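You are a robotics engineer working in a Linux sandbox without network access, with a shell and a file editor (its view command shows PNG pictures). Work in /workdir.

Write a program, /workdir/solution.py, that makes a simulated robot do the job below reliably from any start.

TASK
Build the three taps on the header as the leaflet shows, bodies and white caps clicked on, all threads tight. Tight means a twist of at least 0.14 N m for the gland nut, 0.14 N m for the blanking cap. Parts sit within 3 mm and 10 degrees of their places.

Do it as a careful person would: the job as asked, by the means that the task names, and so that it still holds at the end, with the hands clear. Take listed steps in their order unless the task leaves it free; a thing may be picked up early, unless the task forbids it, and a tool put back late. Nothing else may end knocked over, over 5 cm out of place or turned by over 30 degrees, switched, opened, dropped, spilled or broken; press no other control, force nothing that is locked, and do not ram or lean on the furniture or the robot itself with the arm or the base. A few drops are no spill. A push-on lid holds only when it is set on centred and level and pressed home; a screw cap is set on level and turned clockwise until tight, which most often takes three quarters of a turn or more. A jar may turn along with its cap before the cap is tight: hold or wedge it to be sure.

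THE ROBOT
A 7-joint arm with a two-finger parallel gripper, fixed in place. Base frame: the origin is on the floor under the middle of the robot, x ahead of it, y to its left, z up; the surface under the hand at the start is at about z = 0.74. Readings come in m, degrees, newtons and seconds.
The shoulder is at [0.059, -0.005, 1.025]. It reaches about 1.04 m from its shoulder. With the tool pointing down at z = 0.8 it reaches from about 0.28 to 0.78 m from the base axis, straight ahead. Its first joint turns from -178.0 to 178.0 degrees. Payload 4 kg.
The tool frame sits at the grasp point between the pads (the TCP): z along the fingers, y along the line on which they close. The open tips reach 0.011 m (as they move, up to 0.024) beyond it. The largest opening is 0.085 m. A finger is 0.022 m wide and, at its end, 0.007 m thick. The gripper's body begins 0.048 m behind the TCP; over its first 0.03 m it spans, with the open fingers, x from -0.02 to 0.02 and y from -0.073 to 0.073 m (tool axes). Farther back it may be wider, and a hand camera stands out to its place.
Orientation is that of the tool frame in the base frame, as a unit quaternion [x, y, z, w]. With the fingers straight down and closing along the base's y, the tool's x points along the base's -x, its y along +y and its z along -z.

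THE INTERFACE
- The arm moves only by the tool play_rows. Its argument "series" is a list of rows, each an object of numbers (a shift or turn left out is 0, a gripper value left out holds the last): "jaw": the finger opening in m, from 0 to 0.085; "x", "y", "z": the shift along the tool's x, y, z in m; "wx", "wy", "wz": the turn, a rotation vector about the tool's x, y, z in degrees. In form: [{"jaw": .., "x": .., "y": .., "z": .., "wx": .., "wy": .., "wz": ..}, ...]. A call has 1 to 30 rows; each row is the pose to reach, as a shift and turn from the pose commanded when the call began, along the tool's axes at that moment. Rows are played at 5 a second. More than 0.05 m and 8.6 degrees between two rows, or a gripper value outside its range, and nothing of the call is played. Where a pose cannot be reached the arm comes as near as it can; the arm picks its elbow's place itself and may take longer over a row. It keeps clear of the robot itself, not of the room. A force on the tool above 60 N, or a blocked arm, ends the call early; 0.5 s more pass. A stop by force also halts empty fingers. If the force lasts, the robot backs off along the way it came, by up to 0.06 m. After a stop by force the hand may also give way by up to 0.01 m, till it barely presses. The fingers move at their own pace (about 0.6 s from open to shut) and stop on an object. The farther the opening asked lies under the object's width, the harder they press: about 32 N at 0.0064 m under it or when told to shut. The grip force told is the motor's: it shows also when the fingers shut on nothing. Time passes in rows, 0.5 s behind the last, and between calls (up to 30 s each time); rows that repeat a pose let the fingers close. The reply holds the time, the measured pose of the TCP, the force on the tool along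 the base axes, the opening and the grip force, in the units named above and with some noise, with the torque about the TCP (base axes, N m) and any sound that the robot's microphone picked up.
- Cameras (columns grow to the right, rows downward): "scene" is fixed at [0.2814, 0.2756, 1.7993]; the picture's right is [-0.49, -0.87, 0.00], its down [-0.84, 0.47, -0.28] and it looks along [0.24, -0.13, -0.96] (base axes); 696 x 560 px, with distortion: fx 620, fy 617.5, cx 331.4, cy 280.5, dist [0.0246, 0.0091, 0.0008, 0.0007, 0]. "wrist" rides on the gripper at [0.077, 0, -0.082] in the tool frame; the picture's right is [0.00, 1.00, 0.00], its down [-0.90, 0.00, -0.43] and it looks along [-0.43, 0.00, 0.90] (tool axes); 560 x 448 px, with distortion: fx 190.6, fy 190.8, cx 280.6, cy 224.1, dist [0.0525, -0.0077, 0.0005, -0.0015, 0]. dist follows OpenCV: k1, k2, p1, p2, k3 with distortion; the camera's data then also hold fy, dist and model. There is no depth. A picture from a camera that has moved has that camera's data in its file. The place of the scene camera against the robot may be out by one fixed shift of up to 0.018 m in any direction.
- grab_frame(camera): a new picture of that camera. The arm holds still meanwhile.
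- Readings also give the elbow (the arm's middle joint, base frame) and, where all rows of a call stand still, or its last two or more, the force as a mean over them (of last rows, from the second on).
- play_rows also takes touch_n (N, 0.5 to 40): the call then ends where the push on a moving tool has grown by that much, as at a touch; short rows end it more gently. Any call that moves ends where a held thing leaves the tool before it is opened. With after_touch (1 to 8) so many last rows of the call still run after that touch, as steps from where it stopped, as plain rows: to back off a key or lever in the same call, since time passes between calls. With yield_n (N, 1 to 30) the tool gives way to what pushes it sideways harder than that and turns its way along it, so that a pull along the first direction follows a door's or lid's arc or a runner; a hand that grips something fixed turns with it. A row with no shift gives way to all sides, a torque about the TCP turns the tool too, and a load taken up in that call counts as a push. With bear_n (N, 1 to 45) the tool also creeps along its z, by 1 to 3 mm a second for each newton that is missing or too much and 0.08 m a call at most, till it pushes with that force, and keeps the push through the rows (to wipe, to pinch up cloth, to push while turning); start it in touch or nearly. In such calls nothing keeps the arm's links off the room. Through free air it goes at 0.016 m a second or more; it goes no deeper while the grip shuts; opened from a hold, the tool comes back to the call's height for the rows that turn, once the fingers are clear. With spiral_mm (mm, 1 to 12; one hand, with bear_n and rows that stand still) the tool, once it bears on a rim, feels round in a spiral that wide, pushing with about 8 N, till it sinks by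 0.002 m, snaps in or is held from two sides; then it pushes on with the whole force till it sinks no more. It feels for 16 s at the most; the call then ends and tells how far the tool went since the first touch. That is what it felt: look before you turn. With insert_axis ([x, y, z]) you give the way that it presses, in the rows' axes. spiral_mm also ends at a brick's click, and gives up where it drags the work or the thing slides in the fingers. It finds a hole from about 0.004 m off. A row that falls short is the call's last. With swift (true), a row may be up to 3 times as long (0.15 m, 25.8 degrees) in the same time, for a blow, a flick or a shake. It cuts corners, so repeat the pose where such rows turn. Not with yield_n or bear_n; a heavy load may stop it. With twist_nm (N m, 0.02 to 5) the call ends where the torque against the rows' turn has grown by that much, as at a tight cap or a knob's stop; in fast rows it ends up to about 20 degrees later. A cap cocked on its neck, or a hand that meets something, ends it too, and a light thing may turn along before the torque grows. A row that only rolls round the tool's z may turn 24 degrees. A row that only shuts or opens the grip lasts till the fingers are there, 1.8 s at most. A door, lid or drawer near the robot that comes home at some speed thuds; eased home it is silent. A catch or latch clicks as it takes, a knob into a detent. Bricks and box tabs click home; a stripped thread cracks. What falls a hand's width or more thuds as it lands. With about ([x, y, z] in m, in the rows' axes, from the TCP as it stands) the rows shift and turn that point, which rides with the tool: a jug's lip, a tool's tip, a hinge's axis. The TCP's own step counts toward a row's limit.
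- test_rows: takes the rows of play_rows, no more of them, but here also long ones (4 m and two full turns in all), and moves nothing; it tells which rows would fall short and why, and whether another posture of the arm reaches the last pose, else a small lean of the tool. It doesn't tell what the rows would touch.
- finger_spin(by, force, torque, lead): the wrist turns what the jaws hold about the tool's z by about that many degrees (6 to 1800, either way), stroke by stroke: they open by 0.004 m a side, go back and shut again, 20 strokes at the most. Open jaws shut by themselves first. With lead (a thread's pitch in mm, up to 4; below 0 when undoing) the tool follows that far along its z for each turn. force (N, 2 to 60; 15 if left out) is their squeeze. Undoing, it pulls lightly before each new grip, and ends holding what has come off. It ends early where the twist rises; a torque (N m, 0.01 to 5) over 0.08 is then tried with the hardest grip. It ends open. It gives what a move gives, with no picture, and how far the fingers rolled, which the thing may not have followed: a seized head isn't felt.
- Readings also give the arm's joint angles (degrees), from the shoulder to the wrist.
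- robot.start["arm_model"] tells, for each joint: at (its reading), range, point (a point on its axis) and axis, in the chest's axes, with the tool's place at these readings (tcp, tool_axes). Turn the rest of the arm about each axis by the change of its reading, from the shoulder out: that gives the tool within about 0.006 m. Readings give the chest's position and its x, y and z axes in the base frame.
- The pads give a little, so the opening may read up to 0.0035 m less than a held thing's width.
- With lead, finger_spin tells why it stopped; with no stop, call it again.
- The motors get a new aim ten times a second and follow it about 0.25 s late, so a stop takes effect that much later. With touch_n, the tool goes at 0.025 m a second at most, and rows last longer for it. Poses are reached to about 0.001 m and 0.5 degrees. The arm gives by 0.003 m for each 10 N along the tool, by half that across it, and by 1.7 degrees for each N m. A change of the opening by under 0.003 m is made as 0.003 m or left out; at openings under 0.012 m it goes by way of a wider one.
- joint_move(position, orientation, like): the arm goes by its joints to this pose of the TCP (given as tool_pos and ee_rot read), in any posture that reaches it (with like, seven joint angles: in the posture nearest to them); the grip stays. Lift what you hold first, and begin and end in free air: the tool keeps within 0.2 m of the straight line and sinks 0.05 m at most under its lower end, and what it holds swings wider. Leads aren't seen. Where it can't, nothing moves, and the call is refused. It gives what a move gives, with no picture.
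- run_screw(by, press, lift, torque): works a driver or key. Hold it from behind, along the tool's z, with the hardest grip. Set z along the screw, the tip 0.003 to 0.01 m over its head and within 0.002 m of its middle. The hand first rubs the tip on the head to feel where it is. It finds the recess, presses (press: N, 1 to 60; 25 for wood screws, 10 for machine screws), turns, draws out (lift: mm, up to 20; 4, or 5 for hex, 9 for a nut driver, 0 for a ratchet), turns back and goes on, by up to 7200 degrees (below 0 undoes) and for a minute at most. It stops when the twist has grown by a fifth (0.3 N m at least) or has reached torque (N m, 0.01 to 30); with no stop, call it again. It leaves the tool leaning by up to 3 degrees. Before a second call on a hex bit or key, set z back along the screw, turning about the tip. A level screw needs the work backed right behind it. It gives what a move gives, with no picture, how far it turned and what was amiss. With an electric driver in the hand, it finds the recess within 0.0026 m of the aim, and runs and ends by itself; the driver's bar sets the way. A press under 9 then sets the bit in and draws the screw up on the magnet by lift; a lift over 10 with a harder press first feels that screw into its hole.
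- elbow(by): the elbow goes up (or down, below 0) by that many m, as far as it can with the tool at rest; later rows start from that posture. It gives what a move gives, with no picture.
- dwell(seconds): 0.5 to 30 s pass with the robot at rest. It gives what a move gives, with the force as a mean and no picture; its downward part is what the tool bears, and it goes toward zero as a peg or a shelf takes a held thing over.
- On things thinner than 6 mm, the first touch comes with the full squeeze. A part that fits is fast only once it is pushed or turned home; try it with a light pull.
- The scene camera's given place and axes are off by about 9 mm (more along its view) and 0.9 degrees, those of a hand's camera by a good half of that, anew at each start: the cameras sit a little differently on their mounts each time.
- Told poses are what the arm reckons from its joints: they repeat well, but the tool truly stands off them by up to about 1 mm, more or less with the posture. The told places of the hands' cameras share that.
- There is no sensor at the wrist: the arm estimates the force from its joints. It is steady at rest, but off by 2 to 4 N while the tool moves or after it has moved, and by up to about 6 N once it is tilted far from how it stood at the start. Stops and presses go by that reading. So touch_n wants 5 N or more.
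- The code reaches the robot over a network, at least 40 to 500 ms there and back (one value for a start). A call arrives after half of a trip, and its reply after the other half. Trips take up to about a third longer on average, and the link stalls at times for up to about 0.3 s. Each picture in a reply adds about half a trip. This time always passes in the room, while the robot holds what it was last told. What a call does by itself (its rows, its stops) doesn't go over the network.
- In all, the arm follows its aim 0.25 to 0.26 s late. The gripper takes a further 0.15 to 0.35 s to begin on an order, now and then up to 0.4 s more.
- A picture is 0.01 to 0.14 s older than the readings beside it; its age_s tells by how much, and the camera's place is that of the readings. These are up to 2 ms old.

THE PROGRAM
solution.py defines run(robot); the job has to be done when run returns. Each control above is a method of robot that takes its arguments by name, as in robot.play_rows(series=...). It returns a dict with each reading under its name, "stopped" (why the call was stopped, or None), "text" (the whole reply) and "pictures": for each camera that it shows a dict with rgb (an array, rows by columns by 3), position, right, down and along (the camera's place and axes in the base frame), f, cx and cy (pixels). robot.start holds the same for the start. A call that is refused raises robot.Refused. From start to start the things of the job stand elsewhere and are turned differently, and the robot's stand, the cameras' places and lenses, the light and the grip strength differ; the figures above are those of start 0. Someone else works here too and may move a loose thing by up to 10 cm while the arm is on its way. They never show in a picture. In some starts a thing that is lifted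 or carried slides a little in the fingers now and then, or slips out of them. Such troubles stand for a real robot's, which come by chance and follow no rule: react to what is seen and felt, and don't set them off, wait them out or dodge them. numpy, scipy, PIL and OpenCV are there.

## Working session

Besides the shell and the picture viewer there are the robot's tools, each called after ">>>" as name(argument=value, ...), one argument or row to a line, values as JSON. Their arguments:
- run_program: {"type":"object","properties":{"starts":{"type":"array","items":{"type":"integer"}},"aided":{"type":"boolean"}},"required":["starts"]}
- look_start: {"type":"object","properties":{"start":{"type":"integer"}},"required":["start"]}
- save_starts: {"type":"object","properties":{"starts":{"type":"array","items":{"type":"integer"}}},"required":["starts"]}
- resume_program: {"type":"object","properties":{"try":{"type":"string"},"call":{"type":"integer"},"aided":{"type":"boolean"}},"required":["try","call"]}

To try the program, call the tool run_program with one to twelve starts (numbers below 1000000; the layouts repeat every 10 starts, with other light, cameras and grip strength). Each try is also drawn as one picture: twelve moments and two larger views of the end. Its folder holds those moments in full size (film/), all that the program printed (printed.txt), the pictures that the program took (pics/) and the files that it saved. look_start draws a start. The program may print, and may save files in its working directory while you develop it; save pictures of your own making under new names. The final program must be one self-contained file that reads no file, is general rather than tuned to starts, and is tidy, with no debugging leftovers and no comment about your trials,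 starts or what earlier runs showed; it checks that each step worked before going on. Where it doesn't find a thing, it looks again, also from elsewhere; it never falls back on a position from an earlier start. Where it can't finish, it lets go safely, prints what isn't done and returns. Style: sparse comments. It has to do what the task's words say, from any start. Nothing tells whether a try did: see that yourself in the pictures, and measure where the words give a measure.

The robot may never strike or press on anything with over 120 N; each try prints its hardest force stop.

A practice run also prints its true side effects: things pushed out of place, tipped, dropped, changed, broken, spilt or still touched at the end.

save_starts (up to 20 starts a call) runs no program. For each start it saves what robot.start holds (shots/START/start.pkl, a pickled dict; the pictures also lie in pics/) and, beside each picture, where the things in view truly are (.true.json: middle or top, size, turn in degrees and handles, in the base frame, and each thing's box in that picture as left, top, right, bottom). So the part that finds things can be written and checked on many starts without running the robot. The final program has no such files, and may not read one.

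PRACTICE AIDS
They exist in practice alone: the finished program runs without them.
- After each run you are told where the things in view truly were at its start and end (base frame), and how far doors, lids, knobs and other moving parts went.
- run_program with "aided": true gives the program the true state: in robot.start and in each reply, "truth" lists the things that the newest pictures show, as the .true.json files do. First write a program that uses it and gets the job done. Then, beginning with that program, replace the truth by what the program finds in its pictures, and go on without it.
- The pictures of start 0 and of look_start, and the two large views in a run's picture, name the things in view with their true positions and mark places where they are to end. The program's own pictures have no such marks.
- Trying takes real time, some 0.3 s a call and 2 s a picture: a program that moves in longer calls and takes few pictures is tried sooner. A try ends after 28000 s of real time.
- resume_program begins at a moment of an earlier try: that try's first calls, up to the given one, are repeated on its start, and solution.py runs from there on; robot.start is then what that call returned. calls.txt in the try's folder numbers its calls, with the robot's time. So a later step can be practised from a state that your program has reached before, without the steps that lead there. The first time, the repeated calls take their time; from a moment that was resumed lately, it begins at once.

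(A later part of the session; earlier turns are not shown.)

```bash
cd /workdir; ls; ls src dev; wc -l src/*; cat src/build; cat src/a_vision.py
```

```text
__pycache__
dev
pics
runs
shots
solution.py
src
src_015
src_020
start0
v
dev:
a.py
base0.py
base1.py
d41.py
d42.py
d43.py
d44.py
e1.py
e2.py
e3.py
e4.py
e5.py
e6.py
e7.py
e8.py
e9.py
e_.py
ed.py
g1.pkl
geo.py
geo2.py
geo3.py
hv.py
lg.py
pk.py
pr
sm
st
t1.py
t2.py
t3.py
t4.py
t5.py
touch.py
vw.py
x1.py
x2.py
x3.py
x4.py

src:
a_vision.py
b_arm.py
build
c_job.py
z_dev.py
  508 src/a_vision.py
  175 src/b_arm.py
    3 src/build
  614 src/c_job.py
   64 src/z_dev.py
 1364 total
#!/bin/sh
cd /workdir/src
cat a_vision.py b_arm.py c_job.py z_dev.py "$@" | grep -v '# DEV$' > ../solution.py; python -m py_compile ../solution.py
"""Builds the three taps on the header. Lengths are in mm and angles in degrees."""
from collections import Counter
from contextlib import suppress
from dataclasses import dataclass
from functools import cached_property
from itertools import product

import cv2
import numpy as np
from numpy.linalg import inv, norm
from scipy.spatial.transform import Rotation

TABLE = 740.0
BENCH = np.array([[330.0, -660.0], [880.0, 740.0]])


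class Trouble(Exception):
    """A step did not work, and may be tried again."""


# ---------------------------------------------------------------- geometry

def frame(at=(0, 0, 0), yaw=0.0, pitch=0.0, roll=0.0):
    pose = np.eye(4)
    pose[:3, :3] = Rotation.from_euler('ZYX', [yaw, pitch, roll], degrees=True).as_matrix()
    pose[:3, 3] = at
    return pose


def hand(at, heading, lean=0.0, side=0.0):
    """Fingers down, camera towards the heading; with a lean the fingers point that way too."""
    return frame(at, heading, -lean, 180 + side)


def nudge(six):
    pose = frame(six[:3])
    pose[:3, :3] = Rotation.from_rotvec(six[3:], degrees=True).as_matrix()
    return pose


def raised(pose, by):
    return frame((0, 0, by)) @ pose


def moved(pose, points):
    return np.asarray(points, float) @ pose[:3, :3].T + pose[:3, 3]


def unit(v):
    return v / (norm(v, axis=-1, keepdims=True) + 1e-12)


def bearing(v):
    return np.degrees(np.arctan2(v[1], v[0]))


def wrap(angle, period=360):
    return (angle + period / 2) % period - period / 2


def ring(radius, z, n=32):
    a = np.arange(n) * 2 * np.pi / n
    return np.c_[radius * np.cos(a), radius * np.sin(a), np.full(n, z)]


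def oblong(x, y, z):
    return np.array([[-x, -y, z], [x, -y, z], [x, y, z], [-x, y, z]], float)


def drum(radius, low, high):
    return ring(radius, low), ring(radius, high)


def rod(radius, a, b):
    way = np.subtract(b, a)
    pose = frame(a, pitch=bearing(way[[2, 0]]))
    return tuple(moved(pose, loop) for loop in drum(radius, 0, norm(way)))


class Solid:
    """Convex blocks, each between two anticlockwise loops, flat marks on them, and pipes whose ends are no edges."""

    def __init__(self, blocks, marks=(), pipes=()):
        self.blocks, self.marks, self.pipes = list(blocks), list(marks), list(pipes)
        self.planes, edges = [], []
        for index, (low, high) in enumerate(self.blocks + self.pipes):
            side = unit(np.cross(np.roll(low, -1, 0) - low, high - low))
            under, over = -self.normal(low), self.normal(high)
            normals = np.vstack([side, under, over])
            self.planes.append((normals, (normals * np.vstack([low, low[0], high[0]])).sum(1)))
            edges += zip(low, high, side, np.roll(side, 1, 0))
            if index < len(self.blocks):
                edges += zip(low, np.roll(low, -1, 0), side, [under] * len(low))
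                edges += zip(high, np.roll(high, -1, 0), side, [over] * len(low))
        for loop in self.marks:
            up = [self.normal(loop)] * len(loop)
            edges += zip(loop, np.roll(loop, -1, 0), up, up)
        samples = []
        for a, b, left, right in edges:
            n = max(1, round(norm(b - a) / 1.5))
            samples += [(a + (b - a) * (i + 0.5) / n, unit(b - a), left, right) for i in range(n)]
        self.points, self.tangents, self.left, self.right = np.array(samples).transpose(1, 0, 2)
        bend = (self.left * self.right).sum(1)
        self.smooth = (bend > 0.6) & (bend < 0.9999)

    @staticmethod
    def normal(loop):
        return unit(np.cross(loop, np.roll(loop, -1, 0)).sum(0))

    def joined(self, other, pose):
        pairs = (self.blocks, other.blocks), (self.marks, other.marks), (self.pipes, other.pipes)
        return Solid(*(own + [moved(pose, piece) for piece in new] for own, new in pairs))

    def hides(self, points, eye):
        hidden = np.zeros(len(points), bool)
        for normals, offsets in self.planes:
            rate = (eye - points) @ normals.T + 1e-9
            meet = (offsets - 0.1 - points @ normals.T) / rate
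            hidden |= np.where(rate < 0, meet, 0).max(1, initial=0) < np.where(rate > 0, meet, 1).min(1)
        return hidden

    def outline(self, eye):
        """The edge points that show from the eye, and their tangents."""
        left = ((eye - self.points) * self.left).sum(1) > 0
        right = ((eye - self.points) * self.right).sum(1) > 0
        shown = np.flatnonzero(np.where(self.smooth, left != right, left | right))
        shown = shown[~self.hides(self.points[shown], eye)]
        return self.points[shown], self.tangents[shown]


# ---------------------------------------------------------------- the parts

@dataclass(frozen=True, eq=False)
class Kind:
    name: str
    solid: Solid
    height: float
    width: float  # where it is gripped
    tips: float  # height of the fingertips over its foot
    period: float  # turn after which it looks the same; 0 if round
    hue: float | None
    rings: tuple  # radii of the round edges of its top
    skin: np.ndarray  # points that show its colour


def handle_kind(colour, hue):
    wing = [(8.5, -4.6), (22.5, -3.2), (24.3, -2.2), (25, 0), (24.3, 2.2), (22.5, 3.2), (8.5, 4.6)]
    wings = np.c_[np.vstack([wing, np.negative(wing)]), np.zeros(14)]
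    solid = Solid([(oblong(8.5, 8.5, 0), oblong(8.5, 8.5, 14)), (wings, wings + (0, 0, 13.5))],
                  [oblong(3.1, 3.1, 14)])
    skin = np.array([(s * x, 0, 13) for s in (-1, 1) for x in range(6, 23, 2)])
    return Kind(colour + ' handle', solid, 14, 17, 3, 180, hue, (), skin)


SEAL = Kind('seal', Solid([drum(18, 0, 8)], [ring(12.9, 8)]), 8, 11, 4, 0, 142, (18, 12.9), ring(15.5, 7))
SPOUT = [(0, 0, 28), (40, 0, 28.5), (46.5, 0, 25.5), (52.5, 0, 10)]
BODY = Kind('body', Solid([drum(17.5, 0, 37.5), drum(12.9, 37.5, 50)], [ring(7.6, 50)],
                          [rod(7.5, a, b) for a, b in zip(SPOUT, SPOUT[1:])]),
            50, 27, 39, 360, None, (12.9, 7.6), ring(10.4, 50))
STEM = [drum(3.1, 30, 47), drum(2.5, 47, 57)]
SPINDLE = Kind('spindle', Solid([drum(6.9, 0, 30)], [], STEM),
               57, 5.5, 34.5, 90, 42, (), np.vstack([ring(5.5, 28, 8), [(0, 0, z) for z in range(18, 55, 2)]]))
SOCKETED = Solid([], [ring(6.9, 30)], [drum(6.9, 13, 30), *STEM])
NUT = Kind('gland nut', Solid([drum(18.2, 0, 16)], [ring(4.4, 16)]),
           16, 36, 3, 0, None, (18.2, 4.4), ring(11, 16))
CAP = Kind('white cap', Solid([drum(8.5, 0, 12.3), (ring(8.5, 12.3), ring(6.5, 14))]),
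           14, 17, 3, 0, None, (8.4,), ring(4, 14))
BLANK = Kind('blanking cap', Solid([drum(17.7, 0, 22)]), 22, 35.5, 10, 0, 44, (17.7,), ring(11, 22))
HANDLES = [handle_kind('red', 0), handle_kind('blue', 222), handle_kind('orange', 22)]

OUTLETS = np.array([(x, 0, 0) for x in (-76, 0, 76, 144)], float)
OUTLET_HEIGHT = 70
LABELS = OUTLETS[:3] + (0, -62, -59.5)
HEADER = Solid([tuple(loop + at for loop in drum(12.5, -24, -1)) for at in OUTLETS],
               [ring(7.75, 0) + at for at in OUTLETS] + [oblong(27.75, 8.8, 0) + at for at in LABELS])


# ---------------------------------------------------------------- seeing

def tip(opening):
    """How far the fingertips stand beyond the TCP."""
    return 11 + 57.15 * (np.sqrt(1 - (opening / 114.3 - 0.103) ** 2) - 0.767)


class View:
    """A picture of the wrist camera, with the tool pose that it was taken at."""

    def __init__(self, picture, tool, opening, mount):
        rgb = cv2.GaussianBlur(picture['rgb'].astype(np.float32), (0, 0), 0.6)
        lit = rgb[rgb.sum(2) >= np.median(rgb.sum(2))] + 1
        self.rgb = rgb / np.median(lit / lit.mean(1, keepdims=True), 0)
        self.focal = np.array([picture['f'], picture.get('fy', picture['f'])])
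        self.centre = np.array([picture['cx'], picture['cy']])
        self.dist = picture.get('dist', np.zeros(5))
        self.tool, self.opening, self.mount = tool, opening, mount
        self.mask = self.masked_for = None

    @property
    def camera(self):
        return self.tool @ self.mount

    def pixels(self, points, camera=None):
        local = moved(inv(self.camera if camera is None else camera), points)
        x, y = (local[..., i] / np.maximum(local[..., 2], 1) for i in (0, 1))
        k1, k2, p1, p2, k3 = self.dist
        r2 = np.minimum(x * x + y * y, 5)
        gain = 1 + r2 * (k1 + r2 * (k2 + r2 * k3)) + 2 * p1 * y.clip(-3, 3) + 2 * p2 * x.clip(-3, 3)
        return np.stack([x * gain + p2 * r2, y * gain + p1 * r2], -1) * self.focal + self.centre

    @staticmethod
    def sample(image, uv, how=cv2.INTER_LINEAR):
        flat = uv.astype(np.float32).reshape(len(uv), -1, 2)
        return cv2.remap(image, flat, None, how).reshape(uv.shape[:-1] + image.shape[2:])

    def clear(self):
        """1 where the gripper does not hide the room."""
        if not np.array_equal(self.masked_for, self.mount):
            self.mask, self.masked_for = self.draw_mask(), self.mount.copy()
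        return self.mask

    def draw_mask(self):
        y, z = self.opening / 2, tip(self.opening)
        pieces = ([(11.5, y - 0.5, z + 0.5), (11.5, y + 8, z + 0.5), (11.5, y - 0.5, z - 39), (11, y + 20, z - 39),
                   (9, y + 15, z - 5)],
                  [(20, y + 2, z - 38), (20, y + 14, z - 38), (14, y + 32, z - 44), (20, 3, -75), (20, 73, -70)],
                  [(20, -1, -46), (20, 80, -46), (60, -1, -70), (60, 80, -70)])
        mask = np.zeros(self.rgb.shape[:2], np.float32)
        mask[4:-4, 4:-4] = 1
        for piece in pieces:
            for side in (-1, 1):
                corners = np.vstack([np.multiply(piece, (s, side, 1)) for s in (-1, 1)])
                cv2.fillConvexPoly(mask, cv2.convexHull(np.int32(self.pixels(corners, self.mount).round())), 0)
        return mask

    @cached_property
    def grain(self):
        return float(np.median(norm(self.rgb[:240, 2:] - self.rgb[:240, :-2], axis=2))) / 2

    @cached_property
    def edges(self):
        return edge_field(self.rgb, self.grain)

    def outline(self, solid, pose):
        """Edge points of the solid in its own frame, their pixels, and the edges' normals there."""
        points, tangents = solid.outline(moved(inv(pose), self.camera[:3, 3]))
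        uv = self.pixels(moved(pose, points))
        along = unit(self.pixels(moved(pose, points + 0.1 * tangents)) - uv)
        shown = self.sample(self.clear(), uv) > 0.99
        return points[shown], uv[shown], along[shown, ::-1] * (-1, 1)

    def nearest_edges(self, uv, across, reach):
        steps = np.arange(-reach - 1, reach + 1.01, 0.25)
        line = uv[:, None] + across[:, None] * steps[:, None]
        along = across[:, None, ::-1] * (-1, 1)
        profile = sum(self.sample(self.rgb, line + k * along, cv2.INTER_CUBIC) for k in (-1, 0, 1)) / 3
        slope = norm(profile[:, 4:] - profile[:, :-4], axis=2)
        before, here, after, steps = slope[:, :-2], slope[:, 1:-1], slope[:, 2:], steps[3:-3]
        merit = here * (here >= before) * (here > after) * np.exp(-0.5 * (steps / reach) ** 2)
        best = np.arange(len(uv)), merit.argmax(1)
        fine = 0.125 * (before - after)[best] / np.minimum((before + after - 2 * here)[best], -1e-6)
        weight = np.clip((merit[best] / self.grain - 1.5) / 5, 0, 1)
        return uv + across * (steps[best[1]] + fine.clip(-0.25, 0.25))[:, None], weight


def edge_field(rgb, grain):
    """Edge direction as a doubled angle, with a length near 1 on any edge that is clear of the grain."""
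    gy, gx = np.gradient(rgb, axis=(0, 1))
    xx, yy, xy = (gx * gx).sum(2), (gy * gy).sum(2), (gx * gy).sum(2)
    power = xx + yy
    scale = (power + cv2.dilate(power, np.ones((3, 3)))) / 2 + (2 * grain + 0.02 * rgb.mean(2)) ** 2
    return np.dstack([xx - yy, 2 * xy]) / scale[..., None]


def hue_of(rgb):
    r, g, b = np.moveaxis(rgb, -1, 0)
    return np.degrees(np.arctan2(np.sqrt(3) * (g - b), 2 * r - g - b))


def colour_match(rgb, hue):
    vivid = np.clip((np.ptp(rgb, axis=-1) / (rgb.max(-1) + 20) - 0.15) / 0.2, 0, 1)
    if hue is None:
        return 1 - vivid ** 2
    return vivid * np.exp(-(wrap(hue_of(rgb) - hue) / (12 if hue < 60 else 28)) ** 4)


def support(view, solid, pose):
    """How well the picture's edges bear out the solid at this pose, and on how many points."""
    _, uv, across = view.outline(solid, pose)
    if len(uv) < 10:
        return 0.0, 0
    doubled = np.c_[across[:, 0] ** 2 - across[:, 1] ** 2, 2 * across.prod(1)]
    return float((view.sample(view.edges, uv) * doubled).sum(1).mean()), len(uv)


def mean_support(views, solid, pose):
    values, counts = np.array([support(view, solid, pose) for view in views]).T
    return values @ counts / (counts.sum() + 1)


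def adjust(matches, pose, slack, scale, about=None, mount_slack=None, x=None):
    """Robust least squares for a pose, and for the camera's mount if that has slack."""
    about = pose if about is None else about
    rest = inv(about) @ pose
    slack = np.r_[slack, [] if mount_slack is None else mount_slack]
    x = np.zeros(len(slack)) if x is None else x
    weights = np.concatenate([match[4] for match in matches])

    def misses(x):
        placed = about @ nudge(x[:6]) @ rest
        shift = nudge(x[6:]) if len(x) > 6 else np.eye(4)
        return np.concatenate([((view.pixels(moved(placed, points), view.camera @ shift) - uv) * across).sum(1)
                               for view, points, uv, across, _ in matches])

    miss = misses(x)
    slopes = np.array([(misses(x + step) - miss) / 0.001 for step in 0.001 * np.eye(len(x))])
    for _ in range(6):
        weighted = slopes * weights / (1 + (miss / scale) ** 2)
        x = x - np.linalg.solve(weighted @ slopes.T + np.diag(slack ** -2.0), weighted @ miss + x / slack ** 2)
        miss = misses(x)
    return x


def edge_matches(views, solid, pose, reach):
    matches = []
    for view in views:
        points, uv, across = view.outline(solid, pose)
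        if len(uv):
            found, weight = view.nearest_edges(uv, across, reach)
            matches.append((view, points, found, across, weight))
    return matches


def fit(views, solid, pose, slack, reaches=(4, 2.5, 1.5, 1.5), about=None):
    """Draws the solid onto the edges in the views; slack is its freedom along and about the axes of `about`."""
    about = pose if about is None else about
    x, fitted = None, pose
    for reach in reaches:
        matches = edge_matches(views, solid, fitted, reach)
        if matches:
            x = adjust(matches, pose, slack, reach / 3, about, x=x)
            fitted = about @ nudge(x) @ inv(about) @ pose
    return fitted


def plane(low, high, z, step):
    x, y = np.meshgrid(np.arange(low[0], high[0], step), np.arange(low[1], high[1], step))
    return np.dstack([x, y, np.full(x.shape, z)])


def overlay(views, points, measure, margin):
    """Mean of measure(rgb, view) on a level grid over the views, the steep ones counting most."""
    total, weights = 0, 1e-3
    for view in views:
        uv = view.pixels(points)
        weight = cv2.erode(view.sample(view.clear(), uv), np.ones((margin, margin)))
        if weight.any():
            weight = weight * unit(view.camera[:3, 3] - points)[..., 2] ** 4
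            total, weights = total + weight * measure(view.sample(view.rgb, uv), view), weights + weight
    return np.float32(total / weights + np.zeros(points.shape[:2]))


def ring_response(rgb, grain, radii):
    n = int(max(radii)) + 2
    y, x = np.mgrid[-n:n + 1, -n:n + 1]
    r2 = x * x + y * y + 1e-6
    bands = [np.exp(-((np.sqrt(r2) - radius) / 0.7) ** 2) for radius in radii]
    band = np.mean([b / b.sum() for b in bands], 0)
    field = edge_field(rgb, grain)
    return (cv2.filter2D(field[..., 0], -1, band * (x * x - y * y) / r2)
            + cv2.filter2D(field[..., 1], -1, band * 2 * x * y / r2))


def peaks(response, spacing, count):
    rows, columns = np.nonzero((response == cv2.dilate(response, np.ones((spacing, spacing)))) & (response > 0.1))
    order = np.argsort(-response[rows, columns])[:count]
    return rows[order], columns[order]


def find_header(views):
    """A rough pose from the three labels and the four bores, and how well they match."""
    step = 2
    tops, plate = (plane(*BENCH, TABLE + OUTLET_HEIGHT + z, step) for z in (0, LABELS[0, 2]))
    bores = overlay(views, tops, lambda rgb, view: cv2.dilate(
        ring_response(rgb, view.grain, (7.75 / step, 12.5 / step)), np.ones((7, 7))), 21)
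    clues = [(cv2.blur(bores, (5, 5)), at) for at in OUTLETS]
    for kind, at in zip(HANDLES, LABELS):
        clues.append((cv2.blur(overlay(views, plate, lambda rgb, _: colour_match(rgb, kind.hue), 21), (9, 9)), at))
    best = 0, np.eye(4)
    for yaw in range(-180, 180, 2):
        turn = frame(yaw=yaw)
        score = sum(np.roll(clue, -np.int32((moved(turn, at) / step).round())[1::-1], (0, 1)) for clue, at in clues)
        if score.max() / len(clues) > best[0]:
            best = score.max() / len(clues), frame(tops.reshape(-1, 3)[score.argmax()], yaw)
    return best


def landmark_matches(views, header):
    """The bores and labels, each sought on its own near where it should show."""
    patch = plane((-55, -40), (56, 41), 0, 1)
    radius = norm(patch[26:-26, 41:-41], axis=2)
    bore = np.float32((radius < 12) - 1.8 * (radius < 7.75))
    label = np.pad(np.ones((17, 55), np.float32), 6)
    marks = [(at, bore, None) for at in OUTLETS] + [(at, label, kind.hue) for at, kind in zip(LABELS, HANDLES)]
    matches = []
    for view in views:
        clear = view.clear()
        for at, template, hue in marks:
            uv = view.pixels(moved(header, patch + at))
            rgb = view.sample(view.rgb, uv)
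            image = rgb.mean(2) if hue is None else colour_match(rgb, hue)
            score = cv2.matchTemplate(np.float32(image), template, cv2.TM_CCOEFF_NORMED)
            _, top, _, (column, row) = cv2.minMaxLoc(score)
            rows, columns = template.shape
            if top > 0.6 and view.sample(clear, uv[row:row + rows, column:column + columns]).min() > 0:
                found = uv[row + rows // 2, column + columns // 2]
                matches.append((view, np.array([at, at]), found, np.eye(2), np.ones(2)))
    return matches


def calibrate(views, header, mount):
    """Finds the header and corrects the camera's mount, which all views share, in place."""
    for reach in (12, 6, 3, 2, 1.5, 1.5, 1.5):
        matches = landmark_matches(views, header) if reach > 3 else edge_matches(views, HEADER, header, reach)
        if len(matches) < 3:
            raise Trouble('the header does not show')
        x = adjust(matches, header, (20, 20, 2, 0.001, 0.001, 5), reach / 3, mount_slack=(8, 8, 8, 1, 1, 1))
        header, mount[:] = header @ nudge(x[:6]), mount @ nudge(x[6:])
    return header


def skin_colours(views, kind, pose):
    for view in views:
        uv = view.pixels(moved(pose, kind.skin))
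        shown = view.sample(view.clear(), uv) > 0.99
        if shown.mean() > 0.5:
            yield view, view.sample(view.rgb, uv[shown])


def likeness(views, kind, pose, solid=None):
    """0 to 1: how much the views look like this part at this pose, by its edges and its colour."""
    tints = [colour_match(rgb, kind.hue).mean() for _, rgb in skin_colours(views, kind, pose)]
    return mean_support(views, solid or standing(kind), pose) * min(1, 1.5 * np.mean(tints or 0))


def whiteness(views, kind, pose):
    shades = [rgb.mean() / np.percentile(view.rgb, 90) for view, rgb in skin_colours(views, kind, pose)]
    return min(1, np.mean(shades or 0) / 0.9) ** 2


def standing(kind):
    return SOCKETED if kind is SPINDLE else kind.solid


def best_turn(views, solid, pose, turns):
    def evidence(turned):
        values, counts = np.array([support(view, solid, turned) for view in views]).T
        return (values - 0.1) @ counts

    return max((pose @ frame(yaw=turn) for turn in turns), key=evidence)


def settle(views, kind, pose, floors):
    """Fits a part that rests on one of these floors; its likeness and pose."""
    slack = 3, 3, 0.01, 0.01, 0.01, 5 if kind.period > 90 else 0.01
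    shifts = [np.zeros(3), *ring(3, 0, 6)] if kind is SPINDLE else [np.zeros(3)]
    poses = [fit(views, standing(kind), frame(shift) @ raised(pose, floor - pose[2, 3]), slack)
             for floor in floors for shift in shifts]
    pose = max(poses, key=lambda pose: np.mean([support(view, standing(kind), pose)[0] for view in views]))
    return likeness(views, kind, pose), pose


def locate(views, kind, at, floors):
    """The likeness and pose of a part that rests within a few mm of this place."""
    solid, at = standing(kind), np.r_[at[:2], floors[0] + 2]
    views = sorted(views, key=lambda view: norm(view.camera[:3, 3] - at))
    views = [view for view in views if support(view, solid, frame(at))[1]][:3]
    if not views:
        return 0.0, frame(at)
    pose, slack = frame(at), (5, 5, 2, 0.01, 0.01)
    if kind in HANDLES:
        starts = [fit(views, solid, frame(at, yaw), (*slack, 20)) for yaw in range(0, 180, 15)]
        pose = max(starts, key=lambda start: mean_support(views, solid, start))
    if kind is BODY:
        pose = fit(views, solid, pose, (*slack, 0.01))
        if mean_support(views, solid, pose) > 0.15:
            pose = best_turn(views, solid, pose, range(0, 360, 3))
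    return settle(views, kind, pose, floors)


def find(views, kind, floors, area=BENCH, count=8):
    """Standing parts of a kind, as (likeness, pose), the best first."""
    step = 1.25
    top = kind.skin[:, 2].mean()
    points = plane(*area, TABLE + 2 + top, step)

    def measure(rgb, view):
        if not kind.rings:
            return cv2.GaussianBlur(colour_match(rgb, kind.hue), (0, 0), (9 if kind in HANDLES else 4) / step)
        tint = cv2.GaussianBlur(colour_match(rgb, kind.hue), (0, 0), 0.7 * kind.rings[0] / step)
        tint = np.minimum(5 * tint, 1) if kind.hue else tint
        return tint * ring_response(rgb, view.grain, np.divide(kind.rings, step))

    places = points[peaks(overlay(views, points, measure, 15), 15, count)] - (0, 0, top)
    found = []
    for score, pose in sorted((locate(views, kind, at, floors) for at in places), key=lambda found: -found[0]):
        if all(norm(pose[:2, 3] - other[:2, 3]) > 15 for _, other in found):
            found.append((score, pose))
    return found
```

```bash
cd /workdir; cat src/b_arm.py; cat src/z_dev.py
```

```text
from a_vision import *  # DEV


# ---------------------------------------------------------------- moving

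MOUNT = frame((77, 0, -82), pitch=-25.475) @ frame(yaw=90)


class Arm:
    UPPER, FORE = 421, 314
    FOLDED, REACH = 275, 728  # shoulder to wrist
    WRIST = 310  # wrist to TCP
    BEND, ROLL = 112, 140  # usable turn of the last two joints, either way

    def __init__(self, robot):
        self.robot = robot
        self.heard = ''
        self.read(robot.dwell(seconds=0.5))
        self.aim, self.unsure = self.pose, False
        self.shoulder = 1000 * np.add(self.reply['chest position'], (0.06, 0, 0))
        self.mount = MOUNT.copy()

    def read(self, reply):
        self.reply = reply
        self.pose = frame(1000 * np.array(reply['tool_pos']))
        self.pose[:3, :3] = Rotation.from_quat(reply['ee_rot']).as_matrix()
        self.opening = 1000 * reply['opening']
        self.heard += ' '.join(line for line in reply['text'].splitlines() if line.startswith('heard'))

    def play(self, poses, jaws=(), **limits):
        """Goes through the poses, setting the jaws at (index, opening); True if a limit ended the move."""
        for first in range(0, len(poses), 30):
            rows, turn = [], np.zeros(3)
            for index, pose in enumerate(poses[first:first + 30], first):
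                step = inv(self.aim) @ pose
                short = Rotation.from_matrix(step[:3, :3]).as_rotvec(degrees=True)
                turn = short if norm(short - turn) < 180 else short - 360 * unit(short)
                values = np.r_[step[:3, 3] / 1000, turn, [opening / 1000 for at, opening in jaws if at == index]]
                rows.append(dict(zip(('x', 'y', 'z', 'wx', 'wy', 'wz', 'jaw'), values.round(6).tolist())))
            try:
                self.read(self.robot.play_rows(series=rows, **limits))
            except self.robot.Refused as refusal:
                raise Trouble(refusal) from None
            self.aim = pose
            why = self.reply['stopped']
            if not why and (norm((self.pose - pose)[:3, 3]) > 20 or norm((self.pose - pose)[:3, :3]) > 0.15):
                why = 'the arm fell short of its aim'
            if why:
                self.aim, self.unsure = self.pose, True
                if limits and 'asked' in why:
                    return True
                raise Trouble(why)
        return False

    def unwind(self, pose):
        """Goes to the pose by the joints, in a plain posture with the elbow up."""
        with suppress(self.robot.Refused):
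            self.read(self.robot.joint_move(position=(pose[:3, 3] / 1000).tolist(), like=[0, 15, 0, 90, 0, 65, 0],
                                            orientation=Rotation.from_matrix(pose[:3, :3]).as_quat().tolist()))
            self.aim, self.unsure = self.pose, True

    def azimuth(self, at):
        return bearing(at[:2] - self.shoulder[:2])

    def roll(self, pose):
        return wrap(bearing(pose[:, 0]) - self.azimuth(pose[:, 3]))

    def wrist(self, pose):
        return pose[:3, 3] - self.WRIST * pose[:3, 2] - self.shoulder

    def bend(self, pose):
        wrist = self.wrist(pose)
        cosine = (wrist @ wrist + self.FORE ** 2 - self.UPPER ** 2) / (2 * self.FORE * norm(wrist))
        dip = np.degrees(np.arccos(cosine.clip(-1, 1)) - np.arcsin(unit(wrist)[2]))
        return np.degrees(np.arccos(frame(yaw=bearing(wrist), pitch=dip)[:3, 0] @ pose[:3, 2]))

    def within_reach(self, pose):
        """The pose, leant outwards as far as it must be."""
        lean = Rotation.from_rotvec(0.5 * unit(np.cross(pose[:3, 2], pose[:3, 3] - self.shoulder)), degrees=True)
        pose = pose.copy()
        for _ in range(120):
            if norm(self.wrist(pose)) <= self.REACH:
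                return pose
            pose[:3, :3] = lean.as_matrix() @ pose[:3, :3]
        raise Trouble('out of reach')

    def path(self, corners, pace):
        """Steps along straight legs, turning the way that keeps the last joint off its ends."""
        states = []
        for pose in [self.aim, *corners]:
            angles = Rotation.from_matrix(pose[:3, :3] * (1, -1, -1)).as_euler('ZYX', degrees=True)
            roll = self.roll(pose)
            if not states:
                roll += 360 * round((self.reply['joint angles'][6] - roll) / 360)
            states.append(np.r_[pose[:3, 3], roll + self.azimuth(pose[:, 3]), -angles[1], angles[2]])
        poses = []
        for a, b in zip(states, states[1:]):
            n = int(max(norm((b - a)[:3]) / pace, norm((b - a)[3:]) / 7.5)) + 1
            while True:
                leg = [self.within_reach(hand(s[:3], *s[3:])) for s in np.linspace(a, b, n + 1)]
                turns = Rotation.from_matrix(np.array(leg)[:, :3, :3])
                if np.degrees((turns[:-1].inv() * turns[1:]).magnitude().max()) < 8:
                    break
                n += 1
            poses += leg[1:]
        return poses

    def move(self, *corners, pace=40, jaw=None):
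        """Moves through free air and comes to rest, where the readings correct the reckoned aim."""
        for _ in range(3):
            poses = self.path(corners, pace)
            self.play(poses + poses[-1:] * 2, [] if jaw is None else [(0, jaw)])
            miss = inv(self.aim) @ self.pose
            miss = np.r_[miss[:3, 3], Rotation.from_matrix(miss[:3, :3]).as_rotvec(degrees=True)]
            there = norm(miss) < 2
            self.aim = self.aim @ nudge(miss * (1 if self.unsure or not there else 0.35))
            self.unsure, corners = False, corners[-1:]
            if there:
                return
        raise Trouble('the arm fell short of its aim')

    def feel(self, pose, force=6, pace=4):
        """Moves until the tool meets something; True if it did."""
        return self.play(self.path([pose], pace), touch_n=force)

    def descend(self, pose, allowance=2, pace=4):
        """Feels its way down; True if it came within the allowance. A lone touch may be the force reading's noise."""
        before = np.inf
        while True:
            if not self.feel(pose, pace=pace) or self.pose[2, 3] < pose[2, 3] + allowance:
                return True
            if self.pose[2, 3] > before - 1.5:
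                return False
            before = self.pose[2, 3]

    def lift(self, by, pace=8):
        self.move(raised(self.aim, by), pace=pace)

    def jaw(self, opening):
        self.play([self.aim] * 2, [(0, opening)])

    def look(self):
        picture = self.robot.grab_frame(camera='wrist')['pictures']['wrist']
        return View(picture, self.pose, self.opening, self.mount)

    def effort(self, pose):
        """How awkward a pose is; infinite if the arm cannot take it."""
        stretch, roll = norm(self.wrist(pose)), abs(self.roll(pose))
        if not self.FOLDED < stretch < self.REACH or roll > self.ROLL or self.bend(pose) > self.BEND:
            return np.inf
        return max(0, stretch - 700) / 30 + max(0, roll - 110) / 30


def crowding(tool, opening, obstacles, room=5):
    """Grows as obstacle points come nearer than `room` to the fingers, the hand or its camera."""
    y, z = opening / 2, tip(opening)
    boxes = np.array([[(-11, 0, z - 38), (11, y + 7.5, z)], [(-8, 0, z - 40), (8, y + 14, z - 8)],
                      [(-20, 0, z - 65), (20, y + 32, z - 39)], [(-20, 0, -80), (20, 70, -45)],
                      [(-45, 0, -200), (45, 70, -70)], [(0, 0, -110), (97, 25, -62)]])
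    points = moved(inv(tool), obstacles)
    points[:, 1] = abs(points[:, 1])
    gap = np.maximum(boxes[:, :1] - points, points - boxes[:, 1:]).max(2).min(0)
    return np.sqrt((np.clip(1 - gap / room, 0, 1.1) ** 4).sum())


def cheapest(options, extra):
    """From (cost, option) pairs, the pair whose cost is least once extra(option) is added."""
    best = np.inf, None
    for cost, option in sorted(options, key=lambda pair: pair[0]):
        if cost >= best[0]:
            break
        best = min(best, (cost + extra(option), option), key=lambda pair: pair[0])
    if best[1] is None:
        raise Trouble('out of reach')
    return best


# ======== DEV ========
import pickle, traceback, time
np.set_printoptions(precision=1, suppress=True, linewidth=200)
LOG = []; NOTES = []; LAST = {}
def six(T): return np.r_[T[:3, 3], Rotation.from_matrix(T[:3, :3]).as_rotvec(degrees=True)]
def brief(arm):
    o = arm.reply
    return f"t={o['clock']:.0f} #{len(LOG)} p={arm.pose[:3,3]} psi={bearing(arm.pose[:,0]):.0f} F={np.array(o.get('mean force', o['contact_force']))} Mz={o['moment'][2]} op={arm.opening:.1f} gf={o['grasp_force']}"
def true_near(at, name=''):
    T = [t for t in LAST.get('truth') or [] if (name.split()[-1:] == t['name'].split()[-1:] and ('blank' in name) == ('blank' in t['name'])) or not name]
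    T = [t for t in T if norm(np.array(t['centre'][:2]) * 1000 - at[:2]) < 40]
    return ' '.join(f"TRUE{np.array(t['centre'])*1000} y{t['yaw']} t{t['tilt']}" for t in T)
def note(what, **k):
    g = k.get; job = g('job'); s = ''
    if what == 'calibrated':
        M0 = frame((77, 0, -82), pitch=-25.475) @ frame(yaw=90)
        d = np.array([six(inv(job.header) @ fit([v], HEADER, job.header, (3, 3, 3, .01, .01, 1), (2, 1.5))) for v in g('views')[:10]])
        s = f"header {six(job.header)} mount {six(inv(M0) @ job.arm.mount).round(2).tolist()} sup {mean_support(g('views')[:10], HEADER, job.header):.2f} spread {d.std(0)[:3].round(2).tolist()}"
        NOTES.append((what, len(LOG), dict(mount=job.arm.mount.copy(), header=job.header)))
    elif what == 'stock': s = f'#{len(LOG)} ' + ' '.join(f"{p.kind.name[:3]}{p.score:.2f}({p.pose[0,3]:.0f},{p.pose[1,3]:.0f})" for p in job.loose)
    elif what == 'step': s = f"=========== {g('step')} t={g('arm').reply['clock']:.0f} #{len(LOG)}"
    elif what == 'sight': s = f"#{len(LOG)} " + ' '.join(f"{a:.2f}{p[:3,3]}" for a, p in g('found'))
    elif what == 'plan':
        T = g('part').pose @ inv(g('grip').pose)
        s = f"cost {g('cost'):.1f} psi {bearing(T[:,0]):.0f} lean {np.degrees(np.arcsin(T[2,0])):.0f} w {g('grip').width} crowd {crowding(T, g('grip').wide, g('obstacles')):.1f}"
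        NOTES.append((what, len(LOG), dict(kind=g('part').kind.name, pose=g('part').pose, tool=T, obstacles=np.float32(g('obstacles')), wide=g('grip').wide)))
    elif what == 'pick':
        p = g('part'); s = f"#{len(LOG)} {g('score'):.2f} {six(p.pose)} {true_near(p.pose[:3,3], p.kind.name)}"
        NOTES.append((what, len(LOG), dict(kind=p.kind.name, pose=p.pose, n=len(g('views')))))
    elif what == 'stands':
        v = g('view'); held = v.tool @ job.grip.pose; k = job.grip.kind
        s = f"#{len(LOG)} psi {bearing(v.tool[:,0]):.0f} dH {g('shift')[:2]} {mean_support([v], job.built, g('header')):.2f} mid {moved(held,(0,0,k.height/2))} {true_near(held[:3,3], k.name)}"
        NOTES.append((what, len(LOG), dict(kind=k.name, pose=held, header=job.header, done=len(job.done))))
    elif what == 'inspect':
        st = g('step'); o = g('offset'); s = f"#{len(LOG)} {g('score'):.2f} gap {o[2,3]:.1f} turn {bearing(o[:,0]):.1f} tilt {np.degrees(np.arcsin(norm(o[:2,2]))):.0f} {true_near(g('pose')[:3,3], st.kind.name)}"
        NOTES.append((what, len(LOG), dict(kind=st.kind.name, pose=g('pose'), header=job.header, done=len(job.done))))
    elif what == 'header':
        s = f"#{len(LOG)} {six(g('header'))} d {six(inv(job.header) @ g('header'))[[0,1,5]]} {mean_support(g('views'), job.built, g('header')):.2f}"
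        NOTES.append((what, len(LOG), dict(header=g('header'), done=len(job.done))))
    elif what == 'trouble': s = brief(job.arm) + ' ' + job.arm.heard
    else:
        s = ' '.join(brief(v) + ' ' + v.heard[-12:] * (what == 'click') if n == 'arm' else f"off {(g('arm').pose - v)[:2,3]}" if n == 'tool' else f'{n}={v:.2f}' if isinstance(v, float) else f'{n}={v}' for n, v in k.items())
    print(' ', what, s)
class Proxy:
    def __init__(s, r): s.r = r; s.start = r.start; s.Refused = r.Refused
    def __getattr__(s, n):
        def f(**k):
            o = getattr(s.r, n)(**k)
            if n == 'grab_frame': LAST['truth'] = o.get('truth')
            e = dict(o); e['pictures'] = {c: {**p, 'rgb': cv2.imencode('.png', p['rgb'], [cv2.IMWRITE_PNG_COMPRESSION, 1])[1]} for c, p in (o.get('pictures') or {}).items()}
            LOG.append((n, k, e))
            h = [l for l in o['text'].splitlines() if l.startswith('heard')]
            if o.get('stopped') and 'asked' not in o['stopped']: print('    #', len(LOG), 'STOP', o['stopped'])
            if h: print('    #', len(LOG), h)
            return {a: b for a, b in o.items() if a != 'truth'}
        return f
_run = run
def run(robot):
    try: _run(Proxy(robot))
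    except Exception: print(traceback.format_exc())
    finally:
        pickle.dump((LOG, NOTES), open('log.pkl', 'wb')); print('\n' * 2500)
```

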